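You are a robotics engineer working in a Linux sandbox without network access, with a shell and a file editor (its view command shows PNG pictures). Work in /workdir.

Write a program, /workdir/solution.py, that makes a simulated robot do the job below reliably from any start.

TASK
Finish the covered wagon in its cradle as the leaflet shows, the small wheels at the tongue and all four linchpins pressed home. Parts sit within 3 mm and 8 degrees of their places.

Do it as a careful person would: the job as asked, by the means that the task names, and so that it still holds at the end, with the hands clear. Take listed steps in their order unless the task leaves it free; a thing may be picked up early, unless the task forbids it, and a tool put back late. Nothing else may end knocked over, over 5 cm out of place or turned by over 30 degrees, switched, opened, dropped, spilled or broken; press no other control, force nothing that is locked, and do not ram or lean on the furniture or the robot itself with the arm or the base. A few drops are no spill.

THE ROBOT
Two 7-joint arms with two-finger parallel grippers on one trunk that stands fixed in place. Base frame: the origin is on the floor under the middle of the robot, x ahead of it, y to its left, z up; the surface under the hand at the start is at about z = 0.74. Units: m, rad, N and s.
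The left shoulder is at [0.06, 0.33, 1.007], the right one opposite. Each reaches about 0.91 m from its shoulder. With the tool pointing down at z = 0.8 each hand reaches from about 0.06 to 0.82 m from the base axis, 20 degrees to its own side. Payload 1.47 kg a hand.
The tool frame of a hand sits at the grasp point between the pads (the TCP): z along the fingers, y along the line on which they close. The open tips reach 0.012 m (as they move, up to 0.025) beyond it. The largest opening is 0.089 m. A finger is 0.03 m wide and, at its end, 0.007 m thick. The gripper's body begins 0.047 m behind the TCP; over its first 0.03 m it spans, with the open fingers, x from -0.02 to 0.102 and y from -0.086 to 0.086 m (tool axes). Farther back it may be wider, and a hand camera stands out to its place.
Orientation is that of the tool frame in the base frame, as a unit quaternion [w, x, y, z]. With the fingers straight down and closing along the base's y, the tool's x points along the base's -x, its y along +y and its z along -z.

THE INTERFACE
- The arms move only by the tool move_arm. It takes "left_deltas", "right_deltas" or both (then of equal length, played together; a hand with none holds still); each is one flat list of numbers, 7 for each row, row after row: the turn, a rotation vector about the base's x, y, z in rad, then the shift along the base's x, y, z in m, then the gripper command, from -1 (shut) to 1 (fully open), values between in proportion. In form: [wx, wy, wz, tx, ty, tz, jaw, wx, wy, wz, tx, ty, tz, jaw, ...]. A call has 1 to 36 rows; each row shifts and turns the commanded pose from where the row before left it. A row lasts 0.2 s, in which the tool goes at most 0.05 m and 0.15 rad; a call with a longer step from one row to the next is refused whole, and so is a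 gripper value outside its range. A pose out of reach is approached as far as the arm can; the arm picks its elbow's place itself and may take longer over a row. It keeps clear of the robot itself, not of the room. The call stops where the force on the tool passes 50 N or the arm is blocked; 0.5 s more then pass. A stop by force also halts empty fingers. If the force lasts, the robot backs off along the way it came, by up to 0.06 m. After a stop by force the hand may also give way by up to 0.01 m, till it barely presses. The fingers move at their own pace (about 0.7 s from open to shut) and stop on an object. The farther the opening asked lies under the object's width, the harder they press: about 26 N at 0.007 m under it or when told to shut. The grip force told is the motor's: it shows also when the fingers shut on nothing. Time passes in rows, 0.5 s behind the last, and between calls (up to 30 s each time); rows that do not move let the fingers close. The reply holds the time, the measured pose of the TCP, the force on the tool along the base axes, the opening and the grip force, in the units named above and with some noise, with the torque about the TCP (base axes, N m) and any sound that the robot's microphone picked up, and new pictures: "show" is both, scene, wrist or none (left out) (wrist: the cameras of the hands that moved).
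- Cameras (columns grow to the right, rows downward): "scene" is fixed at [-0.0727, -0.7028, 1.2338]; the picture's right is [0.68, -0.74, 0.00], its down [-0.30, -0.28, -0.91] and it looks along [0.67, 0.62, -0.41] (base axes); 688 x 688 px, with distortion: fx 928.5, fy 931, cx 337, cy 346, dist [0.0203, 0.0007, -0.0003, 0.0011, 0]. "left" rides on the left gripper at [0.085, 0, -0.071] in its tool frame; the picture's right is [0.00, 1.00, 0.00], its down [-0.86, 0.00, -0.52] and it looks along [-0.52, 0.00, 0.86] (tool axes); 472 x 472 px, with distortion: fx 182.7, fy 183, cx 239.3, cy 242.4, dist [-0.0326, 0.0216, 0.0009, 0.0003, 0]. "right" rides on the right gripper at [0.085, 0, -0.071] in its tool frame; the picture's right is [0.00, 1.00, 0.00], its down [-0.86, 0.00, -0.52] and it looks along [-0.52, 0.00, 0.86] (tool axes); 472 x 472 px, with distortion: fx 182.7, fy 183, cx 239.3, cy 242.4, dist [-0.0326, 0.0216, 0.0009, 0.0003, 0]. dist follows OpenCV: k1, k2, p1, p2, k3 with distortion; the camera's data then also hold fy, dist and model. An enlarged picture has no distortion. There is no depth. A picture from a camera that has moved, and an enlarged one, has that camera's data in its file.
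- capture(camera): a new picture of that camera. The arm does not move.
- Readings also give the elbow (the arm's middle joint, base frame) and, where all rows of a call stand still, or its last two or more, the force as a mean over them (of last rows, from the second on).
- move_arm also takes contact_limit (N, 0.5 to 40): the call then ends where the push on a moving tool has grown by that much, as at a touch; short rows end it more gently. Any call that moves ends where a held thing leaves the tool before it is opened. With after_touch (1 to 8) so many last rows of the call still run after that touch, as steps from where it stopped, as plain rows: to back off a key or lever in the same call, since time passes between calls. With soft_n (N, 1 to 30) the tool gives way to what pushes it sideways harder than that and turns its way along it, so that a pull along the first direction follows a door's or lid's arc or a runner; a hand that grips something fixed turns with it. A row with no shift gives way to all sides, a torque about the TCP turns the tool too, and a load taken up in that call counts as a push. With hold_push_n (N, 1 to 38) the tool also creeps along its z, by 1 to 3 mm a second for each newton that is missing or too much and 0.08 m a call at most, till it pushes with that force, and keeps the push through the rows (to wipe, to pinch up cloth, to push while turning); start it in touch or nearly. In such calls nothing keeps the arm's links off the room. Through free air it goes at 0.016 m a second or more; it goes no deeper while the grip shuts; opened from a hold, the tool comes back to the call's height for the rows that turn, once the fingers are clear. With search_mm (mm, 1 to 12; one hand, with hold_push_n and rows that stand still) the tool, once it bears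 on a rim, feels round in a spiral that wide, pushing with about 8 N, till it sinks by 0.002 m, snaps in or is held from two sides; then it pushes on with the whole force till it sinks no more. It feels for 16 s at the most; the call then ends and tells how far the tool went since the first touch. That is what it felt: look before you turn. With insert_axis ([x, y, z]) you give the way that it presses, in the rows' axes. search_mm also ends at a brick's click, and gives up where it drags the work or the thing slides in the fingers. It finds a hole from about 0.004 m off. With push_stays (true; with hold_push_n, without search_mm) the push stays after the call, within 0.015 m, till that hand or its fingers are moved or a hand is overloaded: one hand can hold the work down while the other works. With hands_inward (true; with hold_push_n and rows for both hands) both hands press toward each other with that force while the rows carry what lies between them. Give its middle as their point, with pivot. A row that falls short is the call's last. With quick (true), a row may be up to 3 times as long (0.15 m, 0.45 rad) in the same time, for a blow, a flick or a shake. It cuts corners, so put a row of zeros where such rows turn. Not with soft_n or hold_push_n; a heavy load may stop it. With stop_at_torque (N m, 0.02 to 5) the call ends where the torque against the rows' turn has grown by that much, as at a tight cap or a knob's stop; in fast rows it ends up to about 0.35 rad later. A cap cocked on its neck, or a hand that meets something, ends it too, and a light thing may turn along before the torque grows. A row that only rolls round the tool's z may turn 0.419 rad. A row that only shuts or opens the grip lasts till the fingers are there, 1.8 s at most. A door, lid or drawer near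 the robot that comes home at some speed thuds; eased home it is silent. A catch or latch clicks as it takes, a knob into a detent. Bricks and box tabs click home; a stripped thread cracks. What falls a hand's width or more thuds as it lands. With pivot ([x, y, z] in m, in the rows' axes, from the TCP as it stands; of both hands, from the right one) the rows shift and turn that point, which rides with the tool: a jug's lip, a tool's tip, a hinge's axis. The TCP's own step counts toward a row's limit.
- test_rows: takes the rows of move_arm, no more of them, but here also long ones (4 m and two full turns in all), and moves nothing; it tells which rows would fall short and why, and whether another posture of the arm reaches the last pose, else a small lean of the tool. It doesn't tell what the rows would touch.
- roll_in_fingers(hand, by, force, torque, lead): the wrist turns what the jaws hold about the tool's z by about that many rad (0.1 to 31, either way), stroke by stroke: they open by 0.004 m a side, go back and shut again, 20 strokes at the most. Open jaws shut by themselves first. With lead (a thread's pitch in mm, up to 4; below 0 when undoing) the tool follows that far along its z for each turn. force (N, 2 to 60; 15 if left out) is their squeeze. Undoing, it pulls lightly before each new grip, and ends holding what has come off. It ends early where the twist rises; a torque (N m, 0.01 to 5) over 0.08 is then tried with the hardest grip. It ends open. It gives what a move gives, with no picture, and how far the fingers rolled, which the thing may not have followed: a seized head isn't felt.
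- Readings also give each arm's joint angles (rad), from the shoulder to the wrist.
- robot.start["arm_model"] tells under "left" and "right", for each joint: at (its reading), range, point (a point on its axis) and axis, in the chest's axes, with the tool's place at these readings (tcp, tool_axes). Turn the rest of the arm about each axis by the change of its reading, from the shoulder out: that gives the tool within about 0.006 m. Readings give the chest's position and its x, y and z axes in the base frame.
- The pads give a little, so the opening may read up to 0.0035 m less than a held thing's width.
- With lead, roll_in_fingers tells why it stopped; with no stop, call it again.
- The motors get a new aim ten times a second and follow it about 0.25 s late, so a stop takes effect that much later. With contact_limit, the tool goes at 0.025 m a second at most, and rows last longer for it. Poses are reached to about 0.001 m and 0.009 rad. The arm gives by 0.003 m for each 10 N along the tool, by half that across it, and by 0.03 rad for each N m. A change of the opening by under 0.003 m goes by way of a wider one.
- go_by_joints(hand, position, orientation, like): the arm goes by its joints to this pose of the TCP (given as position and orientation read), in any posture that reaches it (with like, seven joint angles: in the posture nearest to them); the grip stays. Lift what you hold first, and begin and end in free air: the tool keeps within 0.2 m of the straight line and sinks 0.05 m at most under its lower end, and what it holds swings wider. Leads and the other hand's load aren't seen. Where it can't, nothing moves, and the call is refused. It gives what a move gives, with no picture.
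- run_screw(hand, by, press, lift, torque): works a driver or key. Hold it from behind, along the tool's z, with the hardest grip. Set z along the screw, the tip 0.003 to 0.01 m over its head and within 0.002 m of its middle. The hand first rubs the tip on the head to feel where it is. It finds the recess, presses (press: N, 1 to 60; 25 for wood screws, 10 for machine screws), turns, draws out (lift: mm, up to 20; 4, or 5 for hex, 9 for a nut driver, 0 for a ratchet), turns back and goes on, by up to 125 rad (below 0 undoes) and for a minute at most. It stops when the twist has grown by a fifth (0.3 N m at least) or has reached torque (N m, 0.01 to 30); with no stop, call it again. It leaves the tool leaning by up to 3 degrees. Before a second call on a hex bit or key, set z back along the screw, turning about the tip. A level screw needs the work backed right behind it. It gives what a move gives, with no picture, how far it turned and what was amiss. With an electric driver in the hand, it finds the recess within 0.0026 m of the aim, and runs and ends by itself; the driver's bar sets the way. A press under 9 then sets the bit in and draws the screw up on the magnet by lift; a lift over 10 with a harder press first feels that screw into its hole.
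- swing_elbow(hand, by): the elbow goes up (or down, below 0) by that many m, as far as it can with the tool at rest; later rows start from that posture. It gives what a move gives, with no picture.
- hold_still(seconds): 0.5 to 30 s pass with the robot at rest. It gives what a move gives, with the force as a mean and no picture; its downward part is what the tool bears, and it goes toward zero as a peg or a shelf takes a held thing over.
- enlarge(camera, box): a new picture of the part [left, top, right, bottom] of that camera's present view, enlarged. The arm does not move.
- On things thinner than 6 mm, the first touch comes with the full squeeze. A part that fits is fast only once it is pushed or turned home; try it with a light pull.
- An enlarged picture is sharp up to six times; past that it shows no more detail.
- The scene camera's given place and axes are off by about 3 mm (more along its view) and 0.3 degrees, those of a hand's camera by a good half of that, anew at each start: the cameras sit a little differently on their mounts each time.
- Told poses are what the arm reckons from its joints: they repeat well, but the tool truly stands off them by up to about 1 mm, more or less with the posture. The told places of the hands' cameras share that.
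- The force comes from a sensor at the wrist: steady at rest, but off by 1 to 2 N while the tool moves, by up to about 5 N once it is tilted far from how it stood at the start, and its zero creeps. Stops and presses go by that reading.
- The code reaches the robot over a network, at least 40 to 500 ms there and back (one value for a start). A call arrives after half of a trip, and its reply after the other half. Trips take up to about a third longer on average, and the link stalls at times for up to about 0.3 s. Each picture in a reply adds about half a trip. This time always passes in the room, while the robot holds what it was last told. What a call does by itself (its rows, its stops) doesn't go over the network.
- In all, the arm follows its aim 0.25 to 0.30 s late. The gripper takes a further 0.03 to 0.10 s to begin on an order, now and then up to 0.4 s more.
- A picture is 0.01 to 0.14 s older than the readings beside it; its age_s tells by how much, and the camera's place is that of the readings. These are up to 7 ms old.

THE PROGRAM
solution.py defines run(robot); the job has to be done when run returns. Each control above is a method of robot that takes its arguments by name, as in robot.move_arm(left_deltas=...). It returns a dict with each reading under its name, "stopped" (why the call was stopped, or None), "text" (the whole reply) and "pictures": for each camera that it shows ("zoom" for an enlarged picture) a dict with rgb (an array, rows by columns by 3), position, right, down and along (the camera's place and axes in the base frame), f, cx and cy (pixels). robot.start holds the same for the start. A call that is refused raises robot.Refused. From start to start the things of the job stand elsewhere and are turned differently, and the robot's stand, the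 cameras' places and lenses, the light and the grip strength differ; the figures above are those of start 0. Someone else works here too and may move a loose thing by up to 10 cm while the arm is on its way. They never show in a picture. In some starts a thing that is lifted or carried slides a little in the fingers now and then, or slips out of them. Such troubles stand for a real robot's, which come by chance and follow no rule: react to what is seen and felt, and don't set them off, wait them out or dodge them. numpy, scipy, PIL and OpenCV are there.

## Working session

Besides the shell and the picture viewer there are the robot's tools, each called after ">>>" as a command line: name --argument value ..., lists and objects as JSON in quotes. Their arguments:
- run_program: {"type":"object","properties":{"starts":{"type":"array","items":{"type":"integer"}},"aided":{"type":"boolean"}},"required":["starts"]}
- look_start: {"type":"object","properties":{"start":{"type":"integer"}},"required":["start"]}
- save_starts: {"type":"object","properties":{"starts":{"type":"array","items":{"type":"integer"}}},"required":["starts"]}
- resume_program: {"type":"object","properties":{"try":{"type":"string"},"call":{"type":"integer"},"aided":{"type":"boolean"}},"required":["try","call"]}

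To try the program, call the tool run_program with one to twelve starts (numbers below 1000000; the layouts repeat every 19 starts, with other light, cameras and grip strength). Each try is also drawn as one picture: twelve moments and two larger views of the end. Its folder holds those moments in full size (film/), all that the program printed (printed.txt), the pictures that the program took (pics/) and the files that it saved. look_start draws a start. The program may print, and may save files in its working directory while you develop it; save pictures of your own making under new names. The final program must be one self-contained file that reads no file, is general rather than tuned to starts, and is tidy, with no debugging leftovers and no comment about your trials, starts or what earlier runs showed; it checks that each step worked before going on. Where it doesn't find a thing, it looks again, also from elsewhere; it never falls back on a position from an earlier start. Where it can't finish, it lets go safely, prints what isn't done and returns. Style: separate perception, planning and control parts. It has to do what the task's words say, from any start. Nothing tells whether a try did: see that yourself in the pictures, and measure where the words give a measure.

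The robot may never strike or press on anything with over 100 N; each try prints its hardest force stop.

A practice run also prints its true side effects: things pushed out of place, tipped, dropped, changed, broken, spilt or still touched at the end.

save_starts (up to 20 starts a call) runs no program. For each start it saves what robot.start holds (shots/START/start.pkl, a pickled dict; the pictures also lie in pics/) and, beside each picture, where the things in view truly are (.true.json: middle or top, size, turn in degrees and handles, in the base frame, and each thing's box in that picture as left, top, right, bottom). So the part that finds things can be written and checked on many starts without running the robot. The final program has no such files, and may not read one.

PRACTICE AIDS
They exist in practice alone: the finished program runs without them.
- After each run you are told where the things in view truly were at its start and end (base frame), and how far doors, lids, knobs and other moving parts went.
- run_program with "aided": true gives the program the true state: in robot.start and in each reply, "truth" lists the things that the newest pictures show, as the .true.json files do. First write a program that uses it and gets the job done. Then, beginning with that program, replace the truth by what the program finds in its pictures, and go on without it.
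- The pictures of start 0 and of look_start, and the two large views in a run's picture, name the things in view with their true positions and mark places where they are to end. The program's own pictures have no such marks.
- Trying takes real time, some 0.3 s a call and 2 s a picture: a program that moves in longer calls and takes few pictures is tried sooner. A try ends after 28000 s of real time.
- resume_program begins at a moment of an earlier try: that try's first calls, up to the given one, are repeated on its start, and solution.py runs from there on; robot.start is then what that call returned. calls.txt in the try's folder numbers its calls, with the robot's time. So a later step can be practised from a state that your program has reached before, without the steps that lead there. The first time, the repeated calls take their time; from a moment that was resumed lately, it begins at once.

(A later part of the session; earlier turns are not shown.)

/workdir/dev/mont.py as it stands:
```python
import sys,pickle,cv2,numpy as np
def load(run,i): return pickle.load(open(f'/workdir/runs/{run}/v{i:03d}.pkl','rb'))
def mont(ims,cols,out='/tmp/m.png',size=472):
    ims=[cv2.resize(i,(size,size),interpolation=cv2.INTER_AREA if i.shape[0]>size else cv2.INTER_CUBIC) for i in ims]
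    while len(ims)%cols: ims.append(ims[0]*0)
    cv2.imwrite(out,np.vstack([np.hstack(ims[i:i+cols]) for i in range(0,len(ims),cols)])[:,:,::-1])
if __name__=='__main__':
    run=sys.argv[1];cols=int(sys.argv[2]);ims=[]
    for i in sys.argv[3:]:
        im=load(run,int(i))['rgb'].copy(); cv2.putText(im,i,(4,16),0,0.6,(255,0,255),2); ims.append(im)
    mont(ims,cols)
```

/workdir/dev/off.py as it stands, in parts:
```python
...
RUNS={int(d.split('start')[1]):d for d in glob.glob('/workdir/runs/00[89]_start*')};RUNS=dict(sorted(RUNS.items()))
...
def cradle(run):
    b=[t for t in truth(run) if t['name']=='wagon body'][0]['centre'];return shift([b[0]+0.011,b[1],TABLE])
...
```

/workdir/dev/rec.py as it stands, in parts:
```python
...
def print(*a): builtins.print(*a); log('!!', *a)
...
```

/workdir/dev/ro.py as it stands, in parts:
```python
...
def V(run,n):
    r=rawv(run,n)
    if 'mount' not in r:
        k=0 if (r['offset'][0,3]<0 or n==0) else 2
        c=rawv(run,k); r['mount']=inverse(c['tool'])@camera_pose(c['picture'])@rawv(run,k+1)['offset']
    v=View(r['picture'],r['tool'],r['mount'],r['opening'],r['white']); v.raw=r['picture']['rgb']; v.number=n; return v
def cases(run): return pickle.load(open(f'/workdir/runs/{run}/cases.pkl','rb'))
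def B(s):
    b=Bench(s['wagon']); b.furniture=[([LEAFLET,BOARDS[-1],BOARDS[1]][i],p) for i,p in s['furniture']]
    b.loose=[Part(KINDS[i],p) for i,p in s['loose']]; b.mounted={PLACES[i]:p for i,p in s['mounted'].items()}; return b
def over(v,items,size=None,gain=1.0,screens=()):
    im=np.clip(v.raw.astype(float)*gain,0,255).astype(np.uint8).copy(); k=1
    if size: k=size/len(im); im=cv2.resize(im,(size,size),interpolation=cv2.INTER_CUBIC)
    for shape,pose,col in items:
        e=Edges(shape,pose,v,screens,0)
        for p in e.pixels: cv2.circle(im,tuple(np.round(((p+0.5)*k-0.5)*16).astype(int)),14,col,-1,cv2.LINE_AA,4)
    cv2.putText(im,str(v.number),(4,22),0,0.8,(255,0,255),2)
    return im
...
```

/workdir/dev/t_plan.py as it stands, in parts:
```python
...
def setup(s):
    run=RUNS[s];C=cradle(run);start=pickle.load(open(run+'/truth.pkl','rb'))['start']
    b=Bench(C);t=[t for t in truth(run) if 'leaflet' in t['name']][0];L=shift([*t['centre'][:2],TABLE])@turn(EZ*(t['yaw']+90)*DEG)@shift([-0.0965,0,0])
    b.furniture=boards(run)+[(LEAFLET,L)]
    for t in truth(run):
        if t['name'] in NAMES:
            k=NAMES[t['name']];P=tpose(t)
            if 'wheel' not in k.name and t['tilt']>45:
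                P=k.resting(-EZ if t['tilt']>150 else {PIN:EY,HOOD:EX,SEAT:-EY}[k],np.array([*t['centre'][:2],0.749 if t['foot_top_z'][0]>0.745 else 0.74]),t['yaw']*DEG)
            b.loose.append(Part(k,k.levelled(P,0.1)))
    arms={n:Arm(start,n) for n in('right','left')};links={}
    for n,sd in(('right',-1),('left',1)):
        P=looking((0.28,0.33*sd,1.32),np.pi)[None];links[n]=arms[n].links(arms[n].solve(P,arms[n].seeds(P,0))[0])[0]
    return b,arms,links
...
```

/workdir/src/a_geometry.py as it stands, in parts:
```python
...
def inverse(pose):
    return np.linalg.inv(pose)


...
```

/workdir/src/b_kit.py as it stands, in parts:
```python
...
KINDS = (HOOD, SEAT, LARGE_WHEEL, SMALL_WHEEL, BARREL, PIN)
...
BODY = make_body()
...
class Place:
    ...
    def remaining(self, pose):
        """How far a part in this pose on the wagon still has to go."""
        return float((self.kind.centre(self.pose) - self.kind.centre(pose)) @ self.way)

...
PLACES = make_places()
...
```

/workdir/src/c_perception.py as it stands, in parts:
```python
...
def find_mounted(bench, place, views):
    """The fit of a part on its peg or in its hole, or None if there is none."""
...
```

```bash
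cd /workdir/runs; for r in 013_start19 013_start32; do echo == $r; cut -c1-230 $r/log.txt | grep -v "^  body" | grep -v "^  mounted" | grep -v "^ [0-9].*True" | grep -v "^ [0-9].*body"; done
```

```text
== 013_start19
calib 0 s0.79 [-0.0 -0.1  1.3][0.0 0.0 0.0]
calib 2 s0.82 [-0.7 -1.1  0.9][ 0.0  0.0 -0.0]
cradle [549.2 -36.5 740.0]
PARTS 4 19 ba[-123 -135   14]t0 ho[-174 -239   30]t0 li[ -68 -253   23]t0 li[  7 312  15]t90 se[-159  122   18]t0 li[-42 222  23]t0 la[  22 -174   36]t90 ba[37 99 14]t0 sm[-39 183  31]t90 sm[ -68 -174   31]t90 li[  82 -328   14]t0
left front wheel [call 43, 108s] left c0.1 short14 lean0 cant-0 cam91 held [ 4.0  0.0 16.7] at [-39.2 183.1  30.6]
  again [20, 21] m0.65 [-0.3  0.4  0.9][  0.0  -0.0 179.7] low8.7 tw0
  held 22 s0.37 L505 [-0.1  0.1 -0.6][-0.0 -0.2 -0.1]
  held 24 s0.28 L445 [-0.0  0.0 -0.0][-0.0 -0.1 -0.0]
left rear wheel [call 97, 230s] right c0.7 short14 lean0 cant0 cam90 held [-4.0  0.0 15.1] at [  20.6 -176.6   35.9]
  again [28, 29] m0.74 [ 0.2 -0.4  0.4][ 0.0 -0.0 -0.2] low8.4 tw0
  held 30 s0.51 L613 [ 0.4  0.0 -0.4][0.0 0.4 0.0]
  held 32 s0.48 L613 [-0.0 -0.0 -0.0][-0.0 -0.1  0.1]
left front linchpin [call 148, 344s] right c2.7 short0 lean-7 cant0 cam15 held [-9.5  0.0 26.1] at [  81.5 -328.5   13.5]
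  again [36, 37] m0.74 [-0.4  0.1 -0.7][ 0.0  0.0 -0.2] low-0.7 tw0
  held 38 s0.51 L70 [-0.2 -0.1 -0.0][ 0.7 -0.1 -0.1]
  held 40 s0.44 L70 [ 0.0 -0.1  0.0][-0.0  0.1  0.1]
 16.5:-0.4/0.5a0.4 15.5:-0.2/0.5a0.4 14.4:-0.1/0.4a0.2 13.4:-0.3/0.5a0.8 12.4:-0.0/0.9a0.8 11.6:-0.1/0.3a0.5 10.9:0.4/0.4 9.1:1.0/0.7 8.2:2.4/0.7 5.5:2.0/0.7 4.8:3.3/0.1 3.3:5.7/1.3 2.4:6.8/1.3 0.1:4.9/0.6 -1.7:6.3/0.5SNAP -1.8:6.
left rear linchpin [call 192, 435s] right c3.0 short0 lean7 cant0 cam-119 held [-13.0   0.0  28.1] at [ -69.4 -257.0   22.5]
  again [43, 44] m0.77 [0.9 0.6 0.2][-0.0 -0.0 -1.0] low9.2 tw1
  held 45 s0.52 L62 [0.2 0.1 0.4][-1.0 -0.4 -0.1]
  held 47 s0.54 L62 [-0.0  0.0 -0.0][-0.5  0.4 -0.1]
 16.2:0.0/0.5a0.3 15.3:-0.1/0.2a0.3 13.6:0.4/0.3a0.2 12.7:0.0/0.4a0.3 11.6:0.7/0.2a0.3 10.2:1.4/0.3 9.6:1.3/0.2 7.7:1.7/0.2 5.8:2.0/0.3 4.5:3.6/1.3 3.7:5.4/2.3 1.4:4.9/1.2 0.3:5.3/1.1SNAP -1.3:6.0/0.8 -1.7:7.1/1.0 -1.8:6.9/0.7 Tru
right front wheel [call 236, 524s] right c0.4 short14 lean-8 cant0 cam90 held [-7.0  0.0 14.2] at [ -69.8 -178.8   31.2]
  again [50, 51] m0.75 [ 0.5 -0.1  0.5][ 0.0 -0.0 -0.3] low8.8 tw0
  held 52 s0.58 L537 [ 0.3  0.0 -0.3][-0.0  0.2  0.0]
  held 54 s0.61 L537 [ 0.0 -0.0 -0.1][ 0.0 -0.2  0.1]
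right rear wheel [call 292, 641s] left c0.8 short14 lean0 cant0 cam91 held [ 4.0  0.0 15.1] at [ 49.6 184.1  35.6]
  again [58, 59] m0.67 [-0.5  1.0  0.9][ 0.0 -0.0 -0.2] low8.6 tw0
  held 60 s0.52 L605 [-0.1  0.2 -0.6][-0.1  0.6 -0.0]
  held 62 s0.43 L479 [ 0.0 -0.0 -0.1][-0.0 -0.2  0.1]
right front linchpin [call 348, 764s] left c3.0 short0 lean0 cant0 cam-104 held [-12.0   0.0  28.1] at [-43.4 220.6  22.5]
  again [66, 67] m0.82 [ 0.1 -0.0  0.7][-0.0  0.0 -0.6] low9.7 tw1
  held 68 s0.54 L66 [-1.5  0.2  1.4][-1.8  0.2  0.1]
  held 70 s0.51 L67 [ 0.1 -0.0 -0.1][-0.1  0.6  0.0]
right rear linchpin [call 388, 849s] left c9.6 short0 lean60 cant0 cam79 held [-8.1  0.0 28.6] at [  7.3 312.7  15.0]
  again [73, 74] m0.86 [ 0.4 -0.1 -1.1][ 0.0 -0.0 -1.8] low7.9 tw2
  held 75 s0.47 L77 [ 0.1  0.1 -0.1][ 0.4 -1.3 -0.2]
  held 77 s0.44 L77 [ 0.0  0.2 -0.1][ 0.4 -0.6 -0.2]
left barrel [call 434, 955s] left c0.8 short0 lean7 cant-0 cam-61 held [-0.5  0.0 15.9] at [ 36.6 100.6  14.0]
  again [80, 81] m0.77 [0.8 0.3 1.0][ 0.0  0.0 -0.2] low1.0 tw0
  held 82 s0.48 L237 [-0.3  0.1  0.7][ 0.0  0.2 -0.1]
  held 84 s0.44 L237 [-0.1  0.0  0.1][-0.0  0.1 -0.1]
right barrel [call 467, 1017s] left c0.8 short0 lean15 cant-0 cam-59 held [-1.0  0.0 19.8] at [-124.7 -136.3   14.0]
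  again [87, 88] m0.80 [ 0.2  1.4 -1.4][-0.0  0.0 -1.0] low-1.4 tw1
  held 89 s0.42 L229 [ 0.3  0.0 -0.8][ 0.5 -0.0  0.2]
  held 91 s0.44 L229 [ 0.3 -0.0 -0.3][0.0 0.1 0.0]
seat [call 504, 1082s] left c0.0 short0 lean0 cant0 cam-48 held [ 0.3  0.0 16.1] at [-161.1  120.0   18.0]
  again [94, 95] m0.77 [ 0.2  0.4 -0.8][-0.0 -0.0  0.3] low-0.8 tw0
  held 96 s0.25 L396 [ 0.0 -0.1 -0.4][-0.1  4.2  0.1]
  held 98 s0.35 L396 [-0.9  0.2  0.6][-0.4 -2.4 -0.6]
hood [call 538, 1147s] left c0.9 short0 lean-15 cant0 cam-175 held [-1.3  0.0  8.1] at [-175.6 -240.2   30.0]
  again [101, 102] m0.81 [ 0.8  0.5 -0.5][-0.0 -0.0 -0.4] low-0.5 tw0
  held 103 s0.47 L884 [-0.5  0.1 -0.0][-0.1  0.1 -0.0]
  held 105 s0.48 L884 [-0.1  0.0  0.1][ 0.0 -0.0  0.0]
END 585 1247 cpu 86 {'go_by_joints': [56.0, 209.0, 213.0], 'move_arm': [417.0, 797.0, 621.0], 'enlarge': [112.0, 146.0, 0.0]}
== 013_start32
calib 0 s0.81 [2.1 0.2 0.6][0.0 0.1 0.1]
calib 2 s0.81 [1.2 1.1 6.0][ 0.0  0.0 -0.0]
cradle [499.2 -85.9 740.0]
PARTS 4 19 se[-44 391  18]t0 li[ -53 -251   23]t0 ho[ -14 -334   39]t0 li[  1 211  23]t180 ba[-178  -20   14]t0 la[ 23 176  36]t90 sm[-67 176  31]t90 li[-57 208  23]t0 la[  23 -174   34]t90 sm[ -68 -174   30]t90 ba[ 50 269  23]t0 
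left front wheel [call 43, 110s] left c0.1 short14 lean0 cant0 cam90 held [ 4.0  0.0 16.7] at [-67.4 175.9  30.8]
  again [20, 21] m0.64 [0.3 0.1 1.3][-0.0 -0.0  0.2] low9.1 tw0
  held 22 s0.44 L508 [-0.1  0.1 -0.7][ 0.0 -0.0 -0.0]
  held 24 s0.32 L449 [-0.0  0.0 -0.0][ 0.0 -0.0 -0.0]
left rear wheel [call 99, 231s] left c0.7 short14 lean7 cant-0 cam90 held [-7.0  0.0  8.6] at [ 21.4 174.5  36.1]
  again [28, 29] m0.66 [-0.2  0.5  1.3][  -0.0    0.0 -179.9] low9.5 tw0
  held 30 s0.50 L607 [-0.2  0.1  0.3][ 0.0  0.2 -0.2]
  held 32 s0.47 L607 [-0.0  0.0  0.0][ 0.1  0.1 -0.2]
left front linchpin [call 152, 336s] right c3.0 short0 lean7 cant0 cam16 held [-13.0   0.0  28.1] at [  90.1 -312.1   13.5]
  again [36, 37] m0.86 [-0.1  1.0  0.3][-0.0  0.0 -1.4] low0.3 tw1
  held 38 s0.39 L61 [-0.2 -0.1  0.1][ 0.8 -0.2  0.1]
  held 40 s0.48 L62 [-0.0 -0.0 -0.0][0.3 0.5 0.0]
 15.3:-0.1/0.3a0.2 14.4:0.0/0.3a0.1 13.3:-0.3/0.2a0.2 12.2:-0.2/0.1a0.3 10.8:0.9/0.5a0.2 10.1:1.2/0.2 8.4:1.4/0.1 7.0:1.0/0.0 5.7:3.1/0.9 4.5:4.7/1.3 3.6:6.2/1.3 0.9:4.8/0.9SNAP -0.6:6.7/1.4 -0.9:9.4/1.6 -1.5:11.0/2.3 -1.9:11.0/1.
left rear linchpin [call 192, 420s] right c3.1 short0 lean0 cant-0 cam-90 held [-12.0   0.0  28.1] at [-58.7 207.1  22.5]
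  again [43, 44] m0.79 [ 1.0  1.8 -0.8][-0.0  0.0 -0.1] low8.2 tw0
  held 45 s0.41 L66 [-0.2  0.1 -0.1][-0.4  0.2  0.0]
  held 47 s0.50 L66 [ 0.0  0.0 -0.1][-0.1  0.4 -0.0]
 16.2:-0.1/0.0a0.3 14.1:0.1/0.2a0.5 13.1:-0.0/0.2a0.3 12.2:-0.1/0.1a0.3 11.0:0.6/0.5a0.2 10.7:1.3/0.5 9.1:1.9/0.5 7.8:2.7/0.6 5.6:2.3/2.3 4.0:3.9/2.5 3.3:5.2/1.5 0.9:5.3/1.5 -1.1:5.5/1.7SNAP -1.6:5.8/0.9 -1.6:6.1/0.9 -1.9:7.6/1.7 
right front wheel [call 235, 510s] right c0.2 short14 lean0 cant0 cam-89 held [ 4.0  0.0 16.7] at [ -70.5 -176.2   29.7]
  again [50, 51] m0.73 [0.5 0.4 1.6][-0.0  0.0 -0.6] low8.4 tw1
  held 52 s0.44 L505 [ 0.2  0.0 -0.7][-0.0 -0.0  0.1]
  held 54 s0.32 L447 [ 0.1  0.0 -0.1][ 0.0 -0.1 -0.0]
right rear wheel [call 290, 615s] right c0.2 short14 lean0 cant-0 cam90 held [ 4.0  0.0 15.1] at [  21.2 -174.9   34.5]
  again [58, 59] m0.74 [-0.1  0.3  2.1][ 0.0 -0.0 -0.4] low8.6 tw0
  held 60 s0.44 L613 [ 0.1  0.0 -5.4][ 0.3  0.1 -0.1]
  held 62 s0.39 L521 [-0.0 -0.0  0.0][ 0.1 -0.0  0.0]
right front linchpin [call 343, 728s] right c3.5 short0 lean0 cant0 cam-89 held [-13.5   0.0  28.1] at [ -54.1 -251.4   22.5]
  again [66, 67] m0.64 [-2.0  0.3 -0.6][ 0.0 -0.0 -0.6] low8.4 tw1
  held 68 s0.48 L66 [-0.3 -0.0 -0.1][ 0.8  0.1 -0.0]
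  held 70 s0.49 L67 [ 0.0 -0.1 -0.1][0.1 0.5 0.0]
 16.2:-0.5/0.2a0.6 15.1:-0.5/0.4a0.2 13.0:-0.0/0.2a0.2 11.9:-0.2/0.2a0.0 11.2:0.2/0.3 10.5:0.9/0.2 8.9:1.3/1.0 8.2:2.3/1.8 5.3:2.3/1.0 3.9:4.4/1.7 2.9:5.8/1.8 1.4:4.8/0.5 -0.9:4.6/1.7SNAP -1.5:6.5/1.0 -1.6:6.3/1.1 -1.7:7.5/1.2 -1.
right rear linchpin [call 385, 819s] right c19.2 short0 PERCH lean-30 cant0 cam-89 held [-5.0  0.0 28.4] at [  0.5 210.2  22.5]
  again [73, 74] m0.63 [ 0.1  0.8 -0.5][-0.0 -0.0 -0.2] low8.5 tw0
  held 75 s0.22 L55 [-0.3 -0.0 -0.3][-0.1  0.2  0.1]
!! right rear linchpin: the robot refused: it found no way there; nothing moved
PARTS 80 95 se[-44 391  18]t0 li[  0 210  23]t180 ho[ -15 -335   39]t0 ba[-179  -20   14]t0 ba[ 50 268  23]t0
right rear linchpin [call 450, 938s] left c19.9 short0 PERCH lean-30 cant-0 cam-149 held [-6.5  0.0 28.4] at [ -0.0 210.0  22.5]
  again [96, 97] m0.68 [0.0 0.2 0.4][ 0.0 -0.0 -1.0] low9.4 tw1
right rear linchpin [call 455, 960s] left c18.8 short0 PERCH lean-23 cant-0 cam-119 held [-7.4  0.0 28.9] at [  0.0 210.2  22.9]
  again [98, 99] m0.65 [ 0.1  0.4 -0.4][ 0.0 -0.0  0.8] low9.0 tw1
  held 100 s0.30 L52 [-0.5 -0.0 -0.3][-0.1 -0.4  0.0]
  STOP 469 move_arm stopped in row 19 (left hand): the force on the tool changed by as much as was asked; the commanded pose now lies on the row's line, as far along as the tool got
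right rear linchpin [call 472, 995s] left c19.6 short0 PERCH lean-30 cant0 cam-89 held [-5.0  0.0 28.4] at [  0.1 210.5  22.5]
  again [101, 102] m0.64 [ 3.3 -2.1  0.1][  -0.0   -0.0 -152.2] low9.1 tw2
  held 103 s0.27 L53 [-0.2  0.0 -0.1][-0.0 -0.2  0.0]
right rear linchpin [call 494, 1038s] left c10.9 short7 lean52 cant0 cam-135 held [-7.3  0.0 28.0] at [-139.8   99.3    6.0]
  again [104, 105] m0.86 [-1.2  1.3 -0.8][ 0.0 -0.0  0.1] low-0.8 tw0
  held 106 s0.54 L78 [-0.2 -0.0 -0.4][-0.5 -0.4  0.4]
  held 108 s0.50 L71 [ 0.1 -0.0 -0.1][-0.4 -0.1  0.4]
 16.0:-0.1/0.2a0.5 15.8:-0.4/0.3a0.8 15.8:-0.3/0.4a0.8 15.9:-0.6/0.6a0.8 14.5:-0.5/0.2a0.8 13.5:-0.4/0.2a0.6 12.4:-0.4/0.1a0.7 11.6:-0.3/0.5a0.5 10.4:0.7/0.1 9.6:0.9/1.0 8.1:1.7/1.1 5.6:2.1/1.2 4.5:3.8/1.2 4.2:4.6/0.9 2.9:6.2/0.9 
left barrel [call 543, 1164s] left c0.6 short0 lean7 cant-0 cam-60 held [-0.5  0.0 15.9] at [-179.3  -19.5   14.0]
  again [111, 112] m0.72 [ 0.6 -0.0 -0.4][0.0 0.0 0.8] low-0.4 tw1
  held 113 s0.63 L235 [ 0.2  0.1 -0.7][0.2 0.3 0.1]
  held 115 s0.62 L235 [ 0.1  0.0 -0.1][-0.1  0.0  0.0]
right barrel [call 581, 1233s] left c0.5 short0 lean-7 cant0 cam13 held [ 0.5  0.0 15.9] at [ 49.5 268.6  23.0]
  again [118, 119] m0.53 [ 2.8 -1.5 -0.0][ 0.0 -0.0  0.5] low9.0 tw0
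  held 120 s0.32 L237 [ 0.3  0.1 -0.5][-0.2  0.1  0.0]
  held 122 s0.46 L236 [ 0.1  0.0 -0.1][-0.0  0.0  0.1]
seat [call 614, 1289s] left c0.0 short0 lean0 cant0 cam-17 held [-0.3  0.0 16.1] at [-45.5 390.6  18.0]
  again [125, 126] m0.78 [-0.1 -0.4 -0.7][-0.0 -0.0 -0.3] low-0.7 tw0
  held 127 s0.48 L433 [-0.6 -0.0 -0.2][-0.6  1.3 -0.4]
  held 129 s0.32 L434 [ 0.0 -0.0 -0.0][-0.1 -0.1 -0.1]
hood [call 648, 1359s] right c0.9 short0 lean0 cant0 cam-13 held [0.0 0.0 3.9] at [ -15.5 -335.5   39.0]
  again [132, 133] m0.80 [ 0.1  0.9 -0.5][ 0.0  0.0 -0.3] low8.5 tw0
  held 134 s0.30 L945 [-0.4  0.0 -0.3][0.1 0.5 0.1]
  held 136 s0.30 L942 [-0.0 -0.0 -0.0][ 0.1 -0.0  0.0]
END 695 1461 cpu 122 {'go_by_joints': [77.0, 273.0, 286.0], 'move_arm': [474.0, 890.0, 675.0], 'enlarge': [143.0, 165.0, 0.0]}
```

```bash
cd /workdir/dev; export OMP_NUM_THREADS=1 OPENBLAS_NUM_THREADS=1; cat > /tmp/a.py <<'E'
from ro import *
run='013_start31'
cs=cases(run)
ims=[]
for c in cs:
    if c['f']=='held' and c['views'][0] in (22,24):
        v=V(run,c['views'][0]); ims.append(over(v,[(KINDS[c['kind']].shape,c['out'],(0,255,0))],640,1.6))
    if c['f']=='body' and c['views'][-1] in (23,25):
        v=V(run,c['views'][-1]); ims.append(over(v,[(BODY,c['out'],(0,255,0))],640,1.6))
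mont(ims,2,size=640)
E
PYTHONPATH=. python3 /tmp/a.py
```

```text
Traceback (most recent call last):
  File "/tmp/a.py", line 1, in <module>
    from ro import *
  File "/workdir/dev/ro.py", line 2, in <module>
    import sys,pickle,cv2,numpy as np,glob
ModuleNotFoundError: No module named 'cv2'
```

View /tmp/m.png

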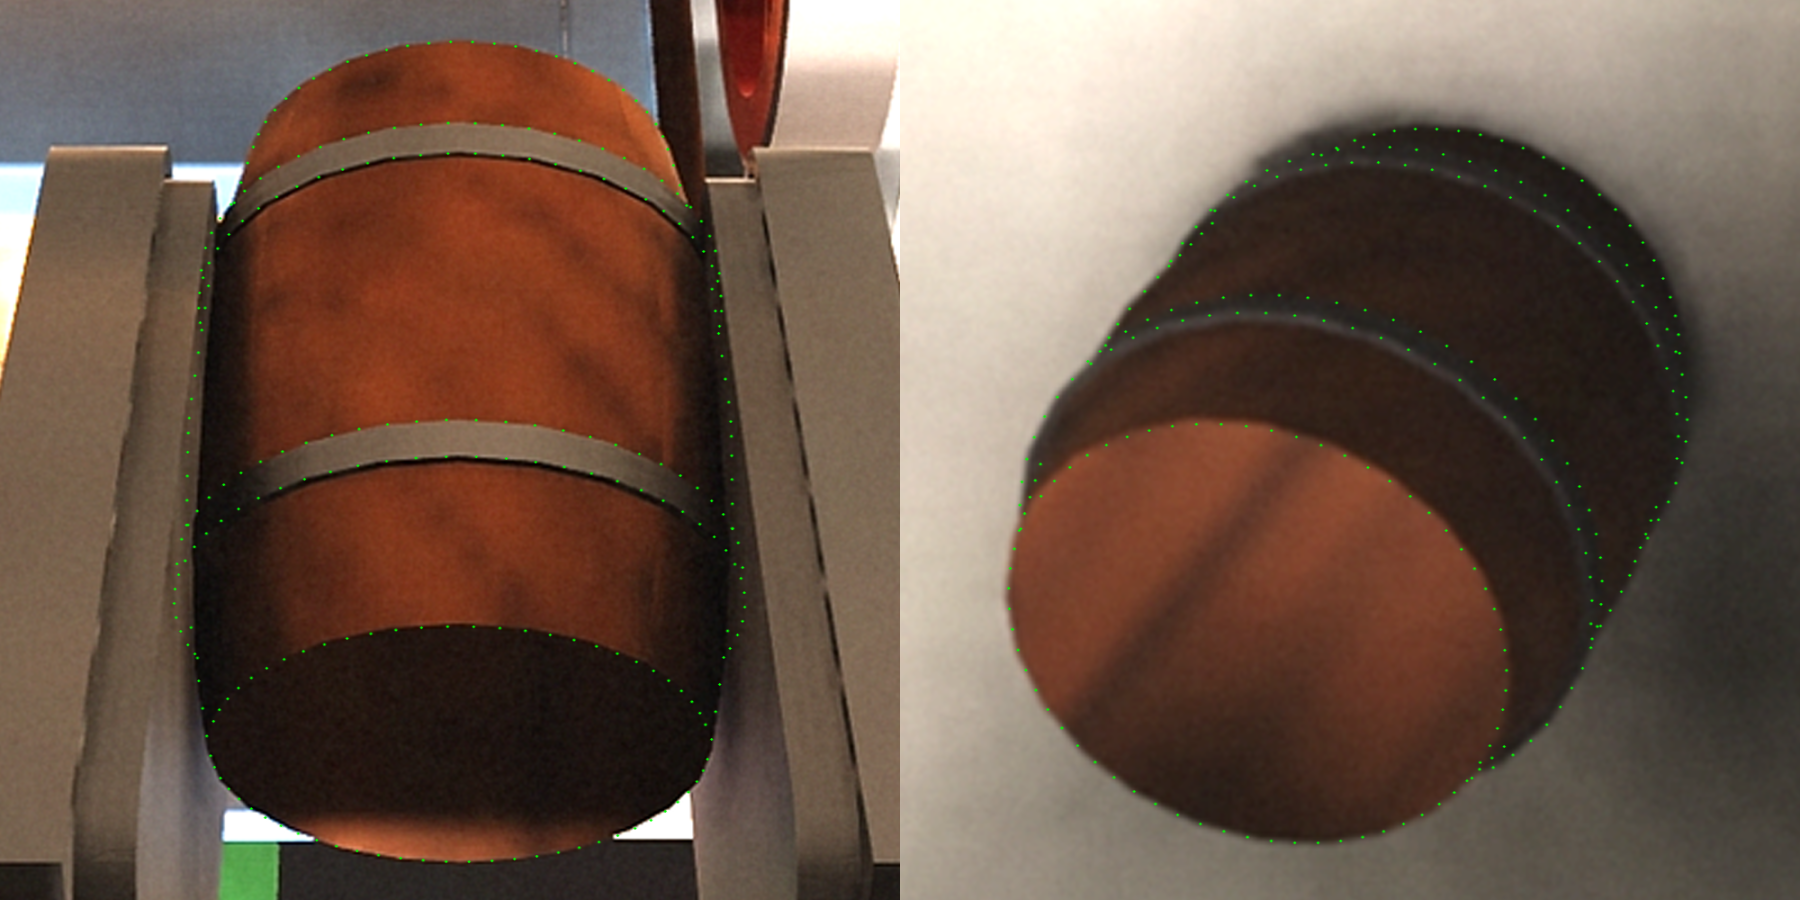

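```bash
cd /workdir/dev; export OMP_NUM_THREADS=1 OPENBLAS_NUM_THREADS=1; cp /tmp/a.py tmp_a.py; python3 tmp_a.py
```

```text
(no output)
```

View /tmp/m.png

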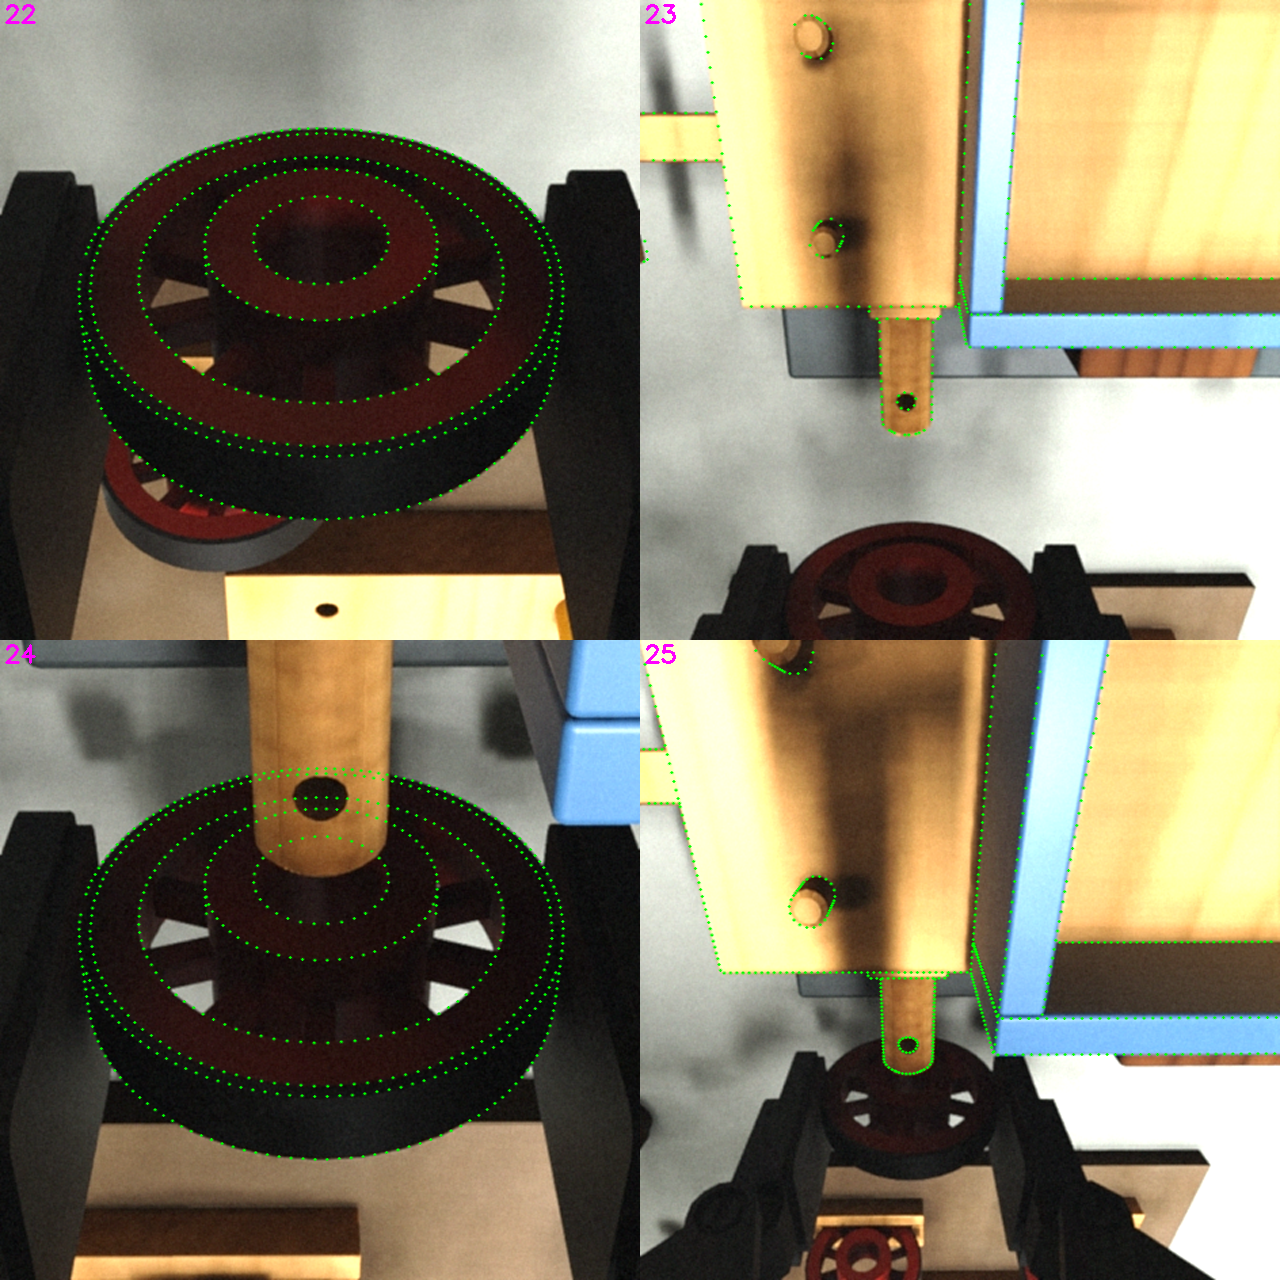

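```bash
cd /workdir/runs; for r in 011_start5 012_start9 013_start19 013_start32; do echo == $r; grep -A8 "wheel \[call" $r/log.txt | grep "^ [12][0-9]\.[0-9]:.*lean" | cut -c1-215; done
```

```text
== 011_start5
 20.4:0.2/0.1 19.3:0.2/0.1 18.0:0.2/0.2 17.3:0.2/0.4 16.2:0.3/1.1 14.5:-0.3/0.9 13.1:-0.1/0.5 10.9:0.1/0.3 8.9:-0.0/0.1 7.4:0.0/1.4 4.8:-0.1/0.8 3.4:0.0/0.9 1.0:0.1/0.6 -0.5:-0.3/0.7 True lean-1 cant-0 cam-91 off [-
 19.7:-0.0/0.1 19.3:-0.2/0.4 18.0:-0.1/0.3 17.2:-0.2/0.1 15.8:-0.1/0.1 15.8:-0.2/0.1 14.5:-0.3/0.1 12.0:-0.2/0.1 9.6:-0.1/0.2 8.2:-0.1/0.1 6.1:-0.0/0.2 3.7:-0.1/0.3 2.3:-0.1/0.3 0.2:-0.3/0.2 0.2:-0.3/0.0 -0.9:-0.3/0
 19.9:0.1/0.2 19.0:0.1/0.1 17.7:1.0/0.6 16.8:0.9/1.1 16.3:0.8/1.1 14.9:0.4/1.3 13.5:0.3/0.3 11.2:0.2/0.5 9.2:0.2/0.3 7.0:0.2/0.0 4.7:0.3/0.4 3.1:0.1/0.2 0.9:0.2/0.3 -0.1:-0.1/0.3 True lean-1 cant0 cam89 off [-0.8 -0
 20.1:-0.1/0.2 19.2:-0.0/0.4 17.8:-0.0/0.5 17.0:0.1/0.4 17.0:0.1/0.3 16.0:2.0/0.6 15.3:2.6/1.2 False lean-15 cant15 cam-90 off [ 1.0 15.3  0.6]
 19.6:-0.1/0.1 18.6:-0.2/0.4 18.6:-0.3/0.2 16.7:-0.3/0.1 16.4:1.4/0.5 16.3:2.9/0.0 False lean-15 cant15 cam-90 off [-1.3 16.3  0.2]
 20.0:-0.4/0.4 19.1:-0.4/0.3 18.6:-0.2/0.4 17.7:-0.2/0.4 16.3:-0.3/0.5 15.5:-0.2/0.3 14.0:-0.1/0.3 12.0:-0.4/0.2 10.1:-0.5/0.4 7.9:-0.1/0.3 5.7:0.0/0.1 4.5:-0.0/0.2 2.1:-0.3/0.3 0.1:-0.2/0.4 True lean-15 cant15 cam-
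== 012_start9
 21.3:-0.0/0.1a0.9 19.7:-0.2/0.3a0.3 19.1:-0.0/0.2a0.2 18.5:-0.0/0.2a0.5 17.7:0.4/0.3a0.3 16.1:0.0/0.4a0.3 14.8:0.3/0.3a0.3 14.0:0.3/0.5 10.5:0.0/0.2 6.7:-0.1/0.2 3.1:0.1/0.1 -0.0:0.2/0.6 True lean-8 cant-0 cam-90 o
 20.0:0.1/0.3a0.3 18.7:-0.0/0.5a0.3 18.7:-0.1/0.5a0.6 18.8:0.9/0.8a0.5 17.9:0.7/1.6a1.2 16.9:2.3/2.3a0.6 15.1:-0.3/1.3a0.6 13.6:0.1/0.8 10.4:0.4/1.7 6.4:-0.0/1.3 2.9:0.3/1.2 -0.1:0.1/0.7 True lean-1 cant0 cam-91 off
 21.2:0.1/0.4a0.8 21.1:-0.1/0.3a0.4 19.7:-0.0/0.2a0.4 19.8:-0.0/0.1a0.5 18.3:0.0/0.2a0.5 17.5:0.2/0.1a0.7 16.2:0.1/0.5a0.9 14.8:0.2/0.6a0.6 13.5:0.3/0.7 10.0:0.1/0.4 6.4:0.3/0.6 2.9:0.3/0.4 -0.1:-0.0/1.0 True lean-5
 19.1:0.0/0.2a0.2 18.4:0.1/0.2a0.2 17.1:-0.0/0.1a0.4 16.0:0.8/0.6a0.2 14.8:0.3/0.6a0.6 14.6:1.8/1.0 12.1:0.2/1.1 9.0:0.5/1.1 5.2:0.1/0.9 1.3:0.2/0.5 0.7:0.5/1.0 -1.0:0.3/0.4 True lean15 cant15 cam-89 off [ 0.2 -1.0 
== 013_start19
 19.2:-0.1/0.2a0.6 18.6:-0.0/0.3a0.0 17.1:0.0/0.2a0.2 16.5:0.4/0.2a0.6 15.8:0.8/1.0a0.1 14.0:0.3/0.7 12.8:-0.3/0.3 9.2:0.2/0.2 5.5:-0.1/0.1 2.0:-0.2/0.1 0.0:-0.0/0.4 True lean1 cant-0 cam90 off [-0.3 -0.0  0.6]
 20.2:-0.0/0.6a0.7 18.6:-0.0/0.2a0.3 17.1:1.3/1.4a0.7 16.7:2.5/1.0a0.6 14.1:-0.5/1.4a0.9 13.8:0.7/0.7 10.3:-0.2/0.7 6.7:0.5/0.6 3.1:0.1/0.3 0.0:0.2/0.4 True lean-1 cant0 cam-91 off [ 0.6 -0.1  0.7]
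 19.4:0.3/0.4a0.2 18.7:0.3/0.7a0.2 17.4:0.3/0.8a0.4 16.5:0.1/0.7a0.4 14.5:-0.0/0.6a0.4 13.6:0.7/0.7 10.1:0.4/0.5 6.8:-0.0/0.6 3.6:0.2/0.5 -0.6:0.3/0.5 True lean-5 cant0 cam90 off [-0.8 -0.6 -0.6]
 21.0:0.2/0.0a1.3 20.1:0.0/0.1a0.2 18.9:0.0/0.1a0.5 17.0:0.0/0.1a0.6 16.5:0.7/0.2a0.2 14.5:0.4/0.7a0.3 13.5:-0.2/0.4 10.4:-0.2/0.2 6.6:-0.0/0.2 3.4:0.1/0.2 -0.0:0.2/0.0 True lean-0 cant-0 cam-89 off [-0.2 -0.0  0.1]
== 013_start32
 19.7:-0.2/0.4a0.4 18.9:-0.0/0.3a0.1 17.7:-0.3/0.9a0.3 16.6:-0.4/0.7a0.3 15.0:-0.0/0.4a0.3 13.8:-0.5/0.0 10.5:0.1/0.4 7.1:0.1/0.4 3.4:-0.1/0.4 -0.2:-0.0/0.3 True lean0 cant0 cam90 off [0.6 0.2 0.2]
 20.0:-0.2/0.2a0.5 19.1:-0.6/0.4a0.7 18.0:-0.5/0.8a0.6 16.9:1.1/0.8a0.5 14.7:-0.3/0.8a0.6 13.5:-0.2/0.4 10.4:-0.2/0.7 6.7:-0.9/0.5 3.4:-0.5/0.4 -0.4:-0.4/0.4 True lean7 cant0 cam-91 off [0.4 0.4 0.5]
 19.6:-0.0/0.2a0.7 18.8:0.1/0.4a0.6 17.3:0.1/0.3a0.6 17.5:-0.1/0.2a0.8 16.2:-0.3/0.4a0.8 15.2:0.2/0.1a0.5 13.8:-0.0/0.4 10.4:-0.1/0.5 7.2:-0.0/0.5 3.8:-0.1/0.1 -0.9:0.0/0.1 True lean1 cant-1 cam-90 off [ 0.3 -0.9 -0
 19.7:0.1/0.3a0.6 18.7:0.0/0.3a0.5 17.1:0.2/0.2a0.5 16.0:0.3/0.2a0.6 15.1:0.1/0.3a0.3 13.6:0.2/0.1 10.4:0.2/0.2 6.4:0.1/0.4 3.3:-0.2/0.6 -0.3:0.4/0.2 True lean-15 cant15 cam-89 off [-0.6 -0.3 -0.1]
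```

```bash
cd /workdir/dev; export OMP_NUM_THREADS=1 OPENBLAS_NUM_THREADS=1; cat > t_drift.py <<'E'
from ro import *
for run in sys.argv[1:]:
    cs=cases(run); out={p:[] for p in PLACES if p.keeper}
    for c in cs:
        if c['f']!='body': continue
        b=B(c['bench']); b.wagon=c['out']; vs=[V(run,n) for n in (c['views'] if len(c['views'])>2 else c['views'][-1:])]
        for p in out:
            if p in b.mounted:
                f=find_mounted(b,p,vs)
                if f and f.length>0.12 and f.support>0.3: out[p].append(f"{c['views'][-1]}:{p.remaining(inverse(b.wagon)@f.pose)*1e3:.1f}")
    print(run)
    for p in out: print(' ',p.name,*out[p])
E
python3 t_drift.py 013_start31 013_start32 & python3 t_drift.py 013_start19 012_start9; wait; grep -n -i "refus" ../runs/013_start32/calls.txt | head; sed -n 1,3p ../runs/013_start32/calls.txt | cut -c1-200
```

```text
013_start19
  left front wheel 26:14.8 27:-0.2 39:1.1 42:1.1 97:1.8 99:1.8 100:1.9 107:2.0 111:2.7
  left rear wheel 34:13.8 35:0.4 46:0.9 49:1.5 111:1.3
  right front wheel 56:14.4 57:-0.1 69:0.9 97:1.1 100:1.0 111:1.7
  right rear wheel 64:14.1 65:-0.4 76:1.5 78:3.1 79:2.0 83:0.5 85:0.4 86:1.5 90:1.2 93:1.2 100:1.8 111:1.8
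012_start9
  left front wheel 26:13.7 27:-0.4 39:1.1 41:1.4 42:1.8 97:0.4 99:-0.4 100:0.4 111:0.4
  left rear wheel 34:13.5 35:-0.0 46:1.0 48:1.3 49:1.1 83:0.5 86:0.5 104:0.5 106:1.2 107:1.3 111:1.3
  right front wheel 56:14.3 57:-0.1 69:0.7 72:0.9 97:1.7 99:1.8 100:1.7 111:1.3
  right rear wheel 64:14.2 65:-0.1 76:0.9 78:1.5 79:1.4 90:0.6 92:1.2 93:1.0 104:-0.1 106:-0.6 107:-0.1 111:0.0
013_start31
  left front wheel 52:14.4 53:-0.3 65:1.0 67:1.2 68:1.0 126:2.6 128:2.3 129:2.5 136:1.6 140:2.4
  left rear wheel 60:13.1 61:0.0 72:0.1 74:1.5 75:0.2 112:0.8 133:0.5 135:0.7 136:-0.2 140:0.8
  right front wheel 82:13.2 83:-0.1 95:0.9 98:0.9 126:1.0 128:1.0 129:1.0 140:0.9
  right rear wheel 90:13.0 91:-0.4 102:0.8 105:2.0 109:1.0 111:1.0 112:1.2 119:2.4 121:1.8 122:3.0 133:0.8 135:0.7 136:0.3 140:1.7
013_start32
  left front wheel 26:14.7 27:0.0 39:0.8 42:1.9 79:2.1 128:2.2 130:2.1 131:2.2 142:2.7
  left rear wheel 34:13.2 35:0.1 46:1.8 48:2.0 49:1.7 79:1.4 135:0.2 137:1.0 138:0.5 142:1.9
  right front wheel 56:13.5 57:-0.2 69:1.0 72:1.5 79:1.1 128:1.2 130:1.1 131:1.1 142:1.7
  right rear wheel 64:13.5 65:0.4 79:0.5 107:1.5 109:1.9 110:3.1 114:1.7 116:1.3 117:1.3 121:2.0 123:1.7 124:2.2 135:0.8 137:-1.4 138:-0.3 142:2.1
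1 1.4 s go_by_joints
2 2.3 s move_arm
3 3.6 s go_by_joints
```

```bash
cd /workdir/runs; grep -A12 "right rear linchpin \[call 388" 013_start19/log.txt | grep "^ [0-9-]" | cut -c1-420; grep -A12 "right rear linchpin \[call 494" 013_start32/log.txt | grep "^ [0-9-]\|mounted" | cut -c1-420; sed -n 385,402p 013_start32/calls.txt; grep -c SNAP 013_start*/log.txt
```

```text
 15.4:0.1/0.2a0.1 14.6:0.3/0.2a0.2 12.9:0.1/0.5a0.1 11.9:0.8/0.3a0.2 10.9:1.6/0.5a0.4 9.8:1.8/0.4 8.0:1.8/0.6 6.4:3.0/0.5 5.2:4.1/0.9 4.5:5.2/1.2 3.4:6.7/1.1 0.7:5.3/1.0SNAP -0.8:6.5/1.2 -1.5:7.7/1.6 -2.1:7.9/0.9 True lean-31 cant1 cam89 off [ 0.7 -0.8 -2.1]
 16.0:-0.1/0.2a0.5 15.8:-0.4/0.3a0.8 15.8:-0.3/0.4a0.8 15.9:-0.6/0.6a0.8 14.5:-0.5/0.2a0.8 13.5:-0.4/0.2a0.6 12.4:-0.4/0.1a0.7 11.6:-0.3/0.5a0.5 10.4:0.7/0.1 9.6:0.9/1.0 8.1:1.7/1.1 5.6:2.1/1.2 4.5:3.8/1.2 4.2:4.6/0.9 2.9:6.2/0.9 0.2:5.5/0.4SNAP -1.1:6.3/0.4 -1.4:8.0/1.0 -1.6:9.5/2.2 -1.7:9.4/2.1 -2.0:10.2/1.6 True lean-37 cant-1 cam91 off [ 0.1 -0.4 -2.0]
  mounted right rear linchpin 110 s0.80 p0.88 L49 [ 0.0  0.0 -0.4][0.1 0.1 0.0]
385 524.3 s enlarge
386 530.3 s go_by_joints
387 531.2 s move_arm
388 532.7 s move_arm
389 532.8 s enlarge
390 534.4 s move_arm
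391 534.6 s enlarge
392 536.5 s move_arm
393 538.0 s move_arm
394 540.3 s move_arm
395 541.3 s move_arm
396 542.4 s move_arm
397 543.5 s move_arm
398 544.8 s move_arm
399 546.1 s move_arm
400 547.1 s move_arm
401 547.3 s enlarge
402 549.4 s move_arm
013_start19/log.txt:4
013_start31/log.txt:4
013_start32/log.txt:4
```

```bash
cd /workdir/dev; export OMP_NUM_THREADS=1 OPENBLAS_NUM_THREADS=1; sed -i 's/looking((0.28,/looking((0.32,/' t_plan.py; (python3 t_plan.py 7 > /tmp/p7.txt &  python3 t_plan.py 8 > /tmp/p8.txt; wait); cat /tmp/p7.txt /tmp/p8.txt; python3 - <<'E'
from off import *
for s,r in RUNS.items(): print(s,cradle(r)[:2,3],end='; ')
E
```

```text
left front wheel right  0.1 0.014 side,depth [4.  6.5] pick lean0 cant0 cam88 place lean0 cant0 cam90 0.0 3.2s
   push right lean0 cant0 cam-90 [  0.   -23.    18.95]
left rear wheel right  2.0 0.014 side,depth [-4.   6.5] pick lean-15 cant0 cam-90 place lean-15 cant0 cam-90 1.2 3.5s
   push right lean-15 cant0 cam-90 [  0.   -28.91  19.96]
left front linchpin right  2.7 0.0 side,depth [-10.5   6.5] pick lean-7 cant0 cam91 place lean-7 cant0 cam-90 1.0 4.7s
   push right lean0 cant0 cam0 [ 0.    0.   51.22]
left rear linchpin right  4.0 0.0 side,depth [-10.5   6.5] pick lean-15 cant0 cam121 place lean-15 cant0 cam-90 2.2 3.2s
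   push right lean15 cant-0 cam0 [-6.55  0.   51.44]
right front wheel left  1.4 0.014 side,depth [4.  6.5] pick lean7 cant0 cam-88 place lean7 cant0 cam-90 0.9 1.6s
   push right lean0 cant0 cam90 [ 0.   23.   18.95]
right rear wheel left  3.9 0.014 side,depth [4.  6.5] pick lean22 cant-0 cam-91 place lean27 cant-15 cam-96 2.5 1.8s
right front linchpin right  3.2 0.0 side,depth [-12.    4.5] pick lean15 cant0 cam27 place lean15 cant0 cam90 0.2 2.2s
   push right lean7 cant0 cam0 [-3.23  0.   51.55]
right rear linchpin right  9.5 0.007 side,depth [-12.    4.5] pick lean30 cant0 cam30 place lean30 cant0 cam90 3.0 0.9s
   push right lean22 cant0 cam0 [-9.88  0.   50.86]
left barrel right  1.2 0.0 side,depth [0. 9.] pick lean22 cant0 cam-84 place lean22 cant0 cam15 0.6 5.5s
   push right lean-60 cant0 cam-105 [ -3.52 -13.14  33.33]
right barrel left  8.4 0.0035 side,depth [-9.   4.5] pick lean45 cant0 cam-55 place lean45 cant0 cam90 inf 1.7s
   push left lean60 cant0 cam-75 [-3.52 13.14 33.33]
seat left  1.2 0.0 side,depth [0. 9.] pick lean-15 cant0 cam97 place lean-15 cant0 cam-180 0.8 0.8s
hood right  0.9 0.0 side,depth [0. 9.] pick lean15 cant0 cam-123 place lean15 cant0 cam-0 0.2 1.0s
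   push right lean60 cant0 cam-0 [-13.61   0.    33.33]
left front wheel right  0.1 0.014 side,depth [4.  6.5] pick lean0 cant-0 cam95 place lean0 cant0 cam90 0.0 2.9s
   push right lean0 cant0 cam-90 [  0.   -23.    18.95]
left rear wheel right  0.7 0.014 side,depth [-4.   6.5] pick lean-8 cant-0 cam-91 place lean-7 cant0 cam-90 0.5 3.1s
   push right lean-15 cant0 cam-90 [  0.   -28.91  19.96]
left front linchpin right  2.7 0.0 side,depth [-10.5   6.5] pick lean-7 cant0 cam-48 place lean-7 cant0 cam-90 1.0 4.3s
   push right lean0 cant0 cam0 [ 0.    0.   51.22]
left rear linchpin right  3.2 0.0 side,depth [10.5  6.5] pick lean15 cant0 cam-7 place lean15 cant0 cam90 1.4 2.8s
   push right lean15 cant-0 cam0 [-6.55  0.   51.44]
right front wheel left  0.7 0.014 side,depth [-4.   6.5] pick lean0 cant-0 cam92 place lean0 cant0 cam90 0.3 1.6s
   push right lean0 cant0 cam90 [ 0.   23.   18.95]
right rear wheel left  1.8 0.014 side,depth [4.  6.5] pick lean15 cant-0 cam-91 place lean15 cant0 cam-90 1.1 1.8s
   push left lean30 cant0 cam-90 [ 0.   33.33 13.61]
right front linchpin left  3.3 0.0 side,depth [10.5  6.5] pick lean8 cant0 cam38 place lean7 cant0 cam-90 1.3 2.1s
   push right lean7 cant0 cam0 [-3.23  0.   51.55]
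right rear linchpin left  6.2 0.0 side,depth [-12.    4.5] pick lean0 cant0 cam0 place lean0 cant0 cam90 1.7 0.8s
   push right lean22 cant0 cam0 [-9.88  0.   50.86]
left barrel right  0.9 0.0 side,depth [0. 9.] pick lean22 cant0 cam-56 place lean22 cant0 cam15 0.3 6.4s
   push right lean-60 cant0 cam-105 [ -3.52 -13.14  33.33]
right barrel left  3.5 0.0 side,depth [0. 9.] pick lean30 cant0 cam114 place lean30 cant0 cam-90 2.3 2.2s
   push left lean-60 cant0 cam105 [-3.52 13.14 33.33]
seat right  0.0 0.0 side,depth [0.  6.5] pick lean0 cant0 cam45 place lean0 cant0 cam0 0.0 0.7s
hood right  0.6 0.0 side,depth [0. 9.] pick lean15 cant0 cam46 place lean15 cant0 cam-0 0.1 1.1s
   push right lean60 cant0 cam-0 [-13.61   0.    33.33]
0 [ 0.55 -0.04]; 1 [ 0.55 -0.09]; 3 [ 0.45 -0.04]; 4 [ 0.45 -0.04]; 5 [ 0.45 -0.09]; 6 [0.5  0.01]; 7 [ 0.7  -0.09]; 8 [ 0.65 -0.04]; 9 [ 0.45 -0.04]; 10 [0.55 0.01]; 11 [ 0.45 -0.04]; 12 [ 0.6  -0.09]; 13 [ 0.5  -0.09]; 16 [ 0.5  -0.09]; 17 [0.5  0.01]; 
```

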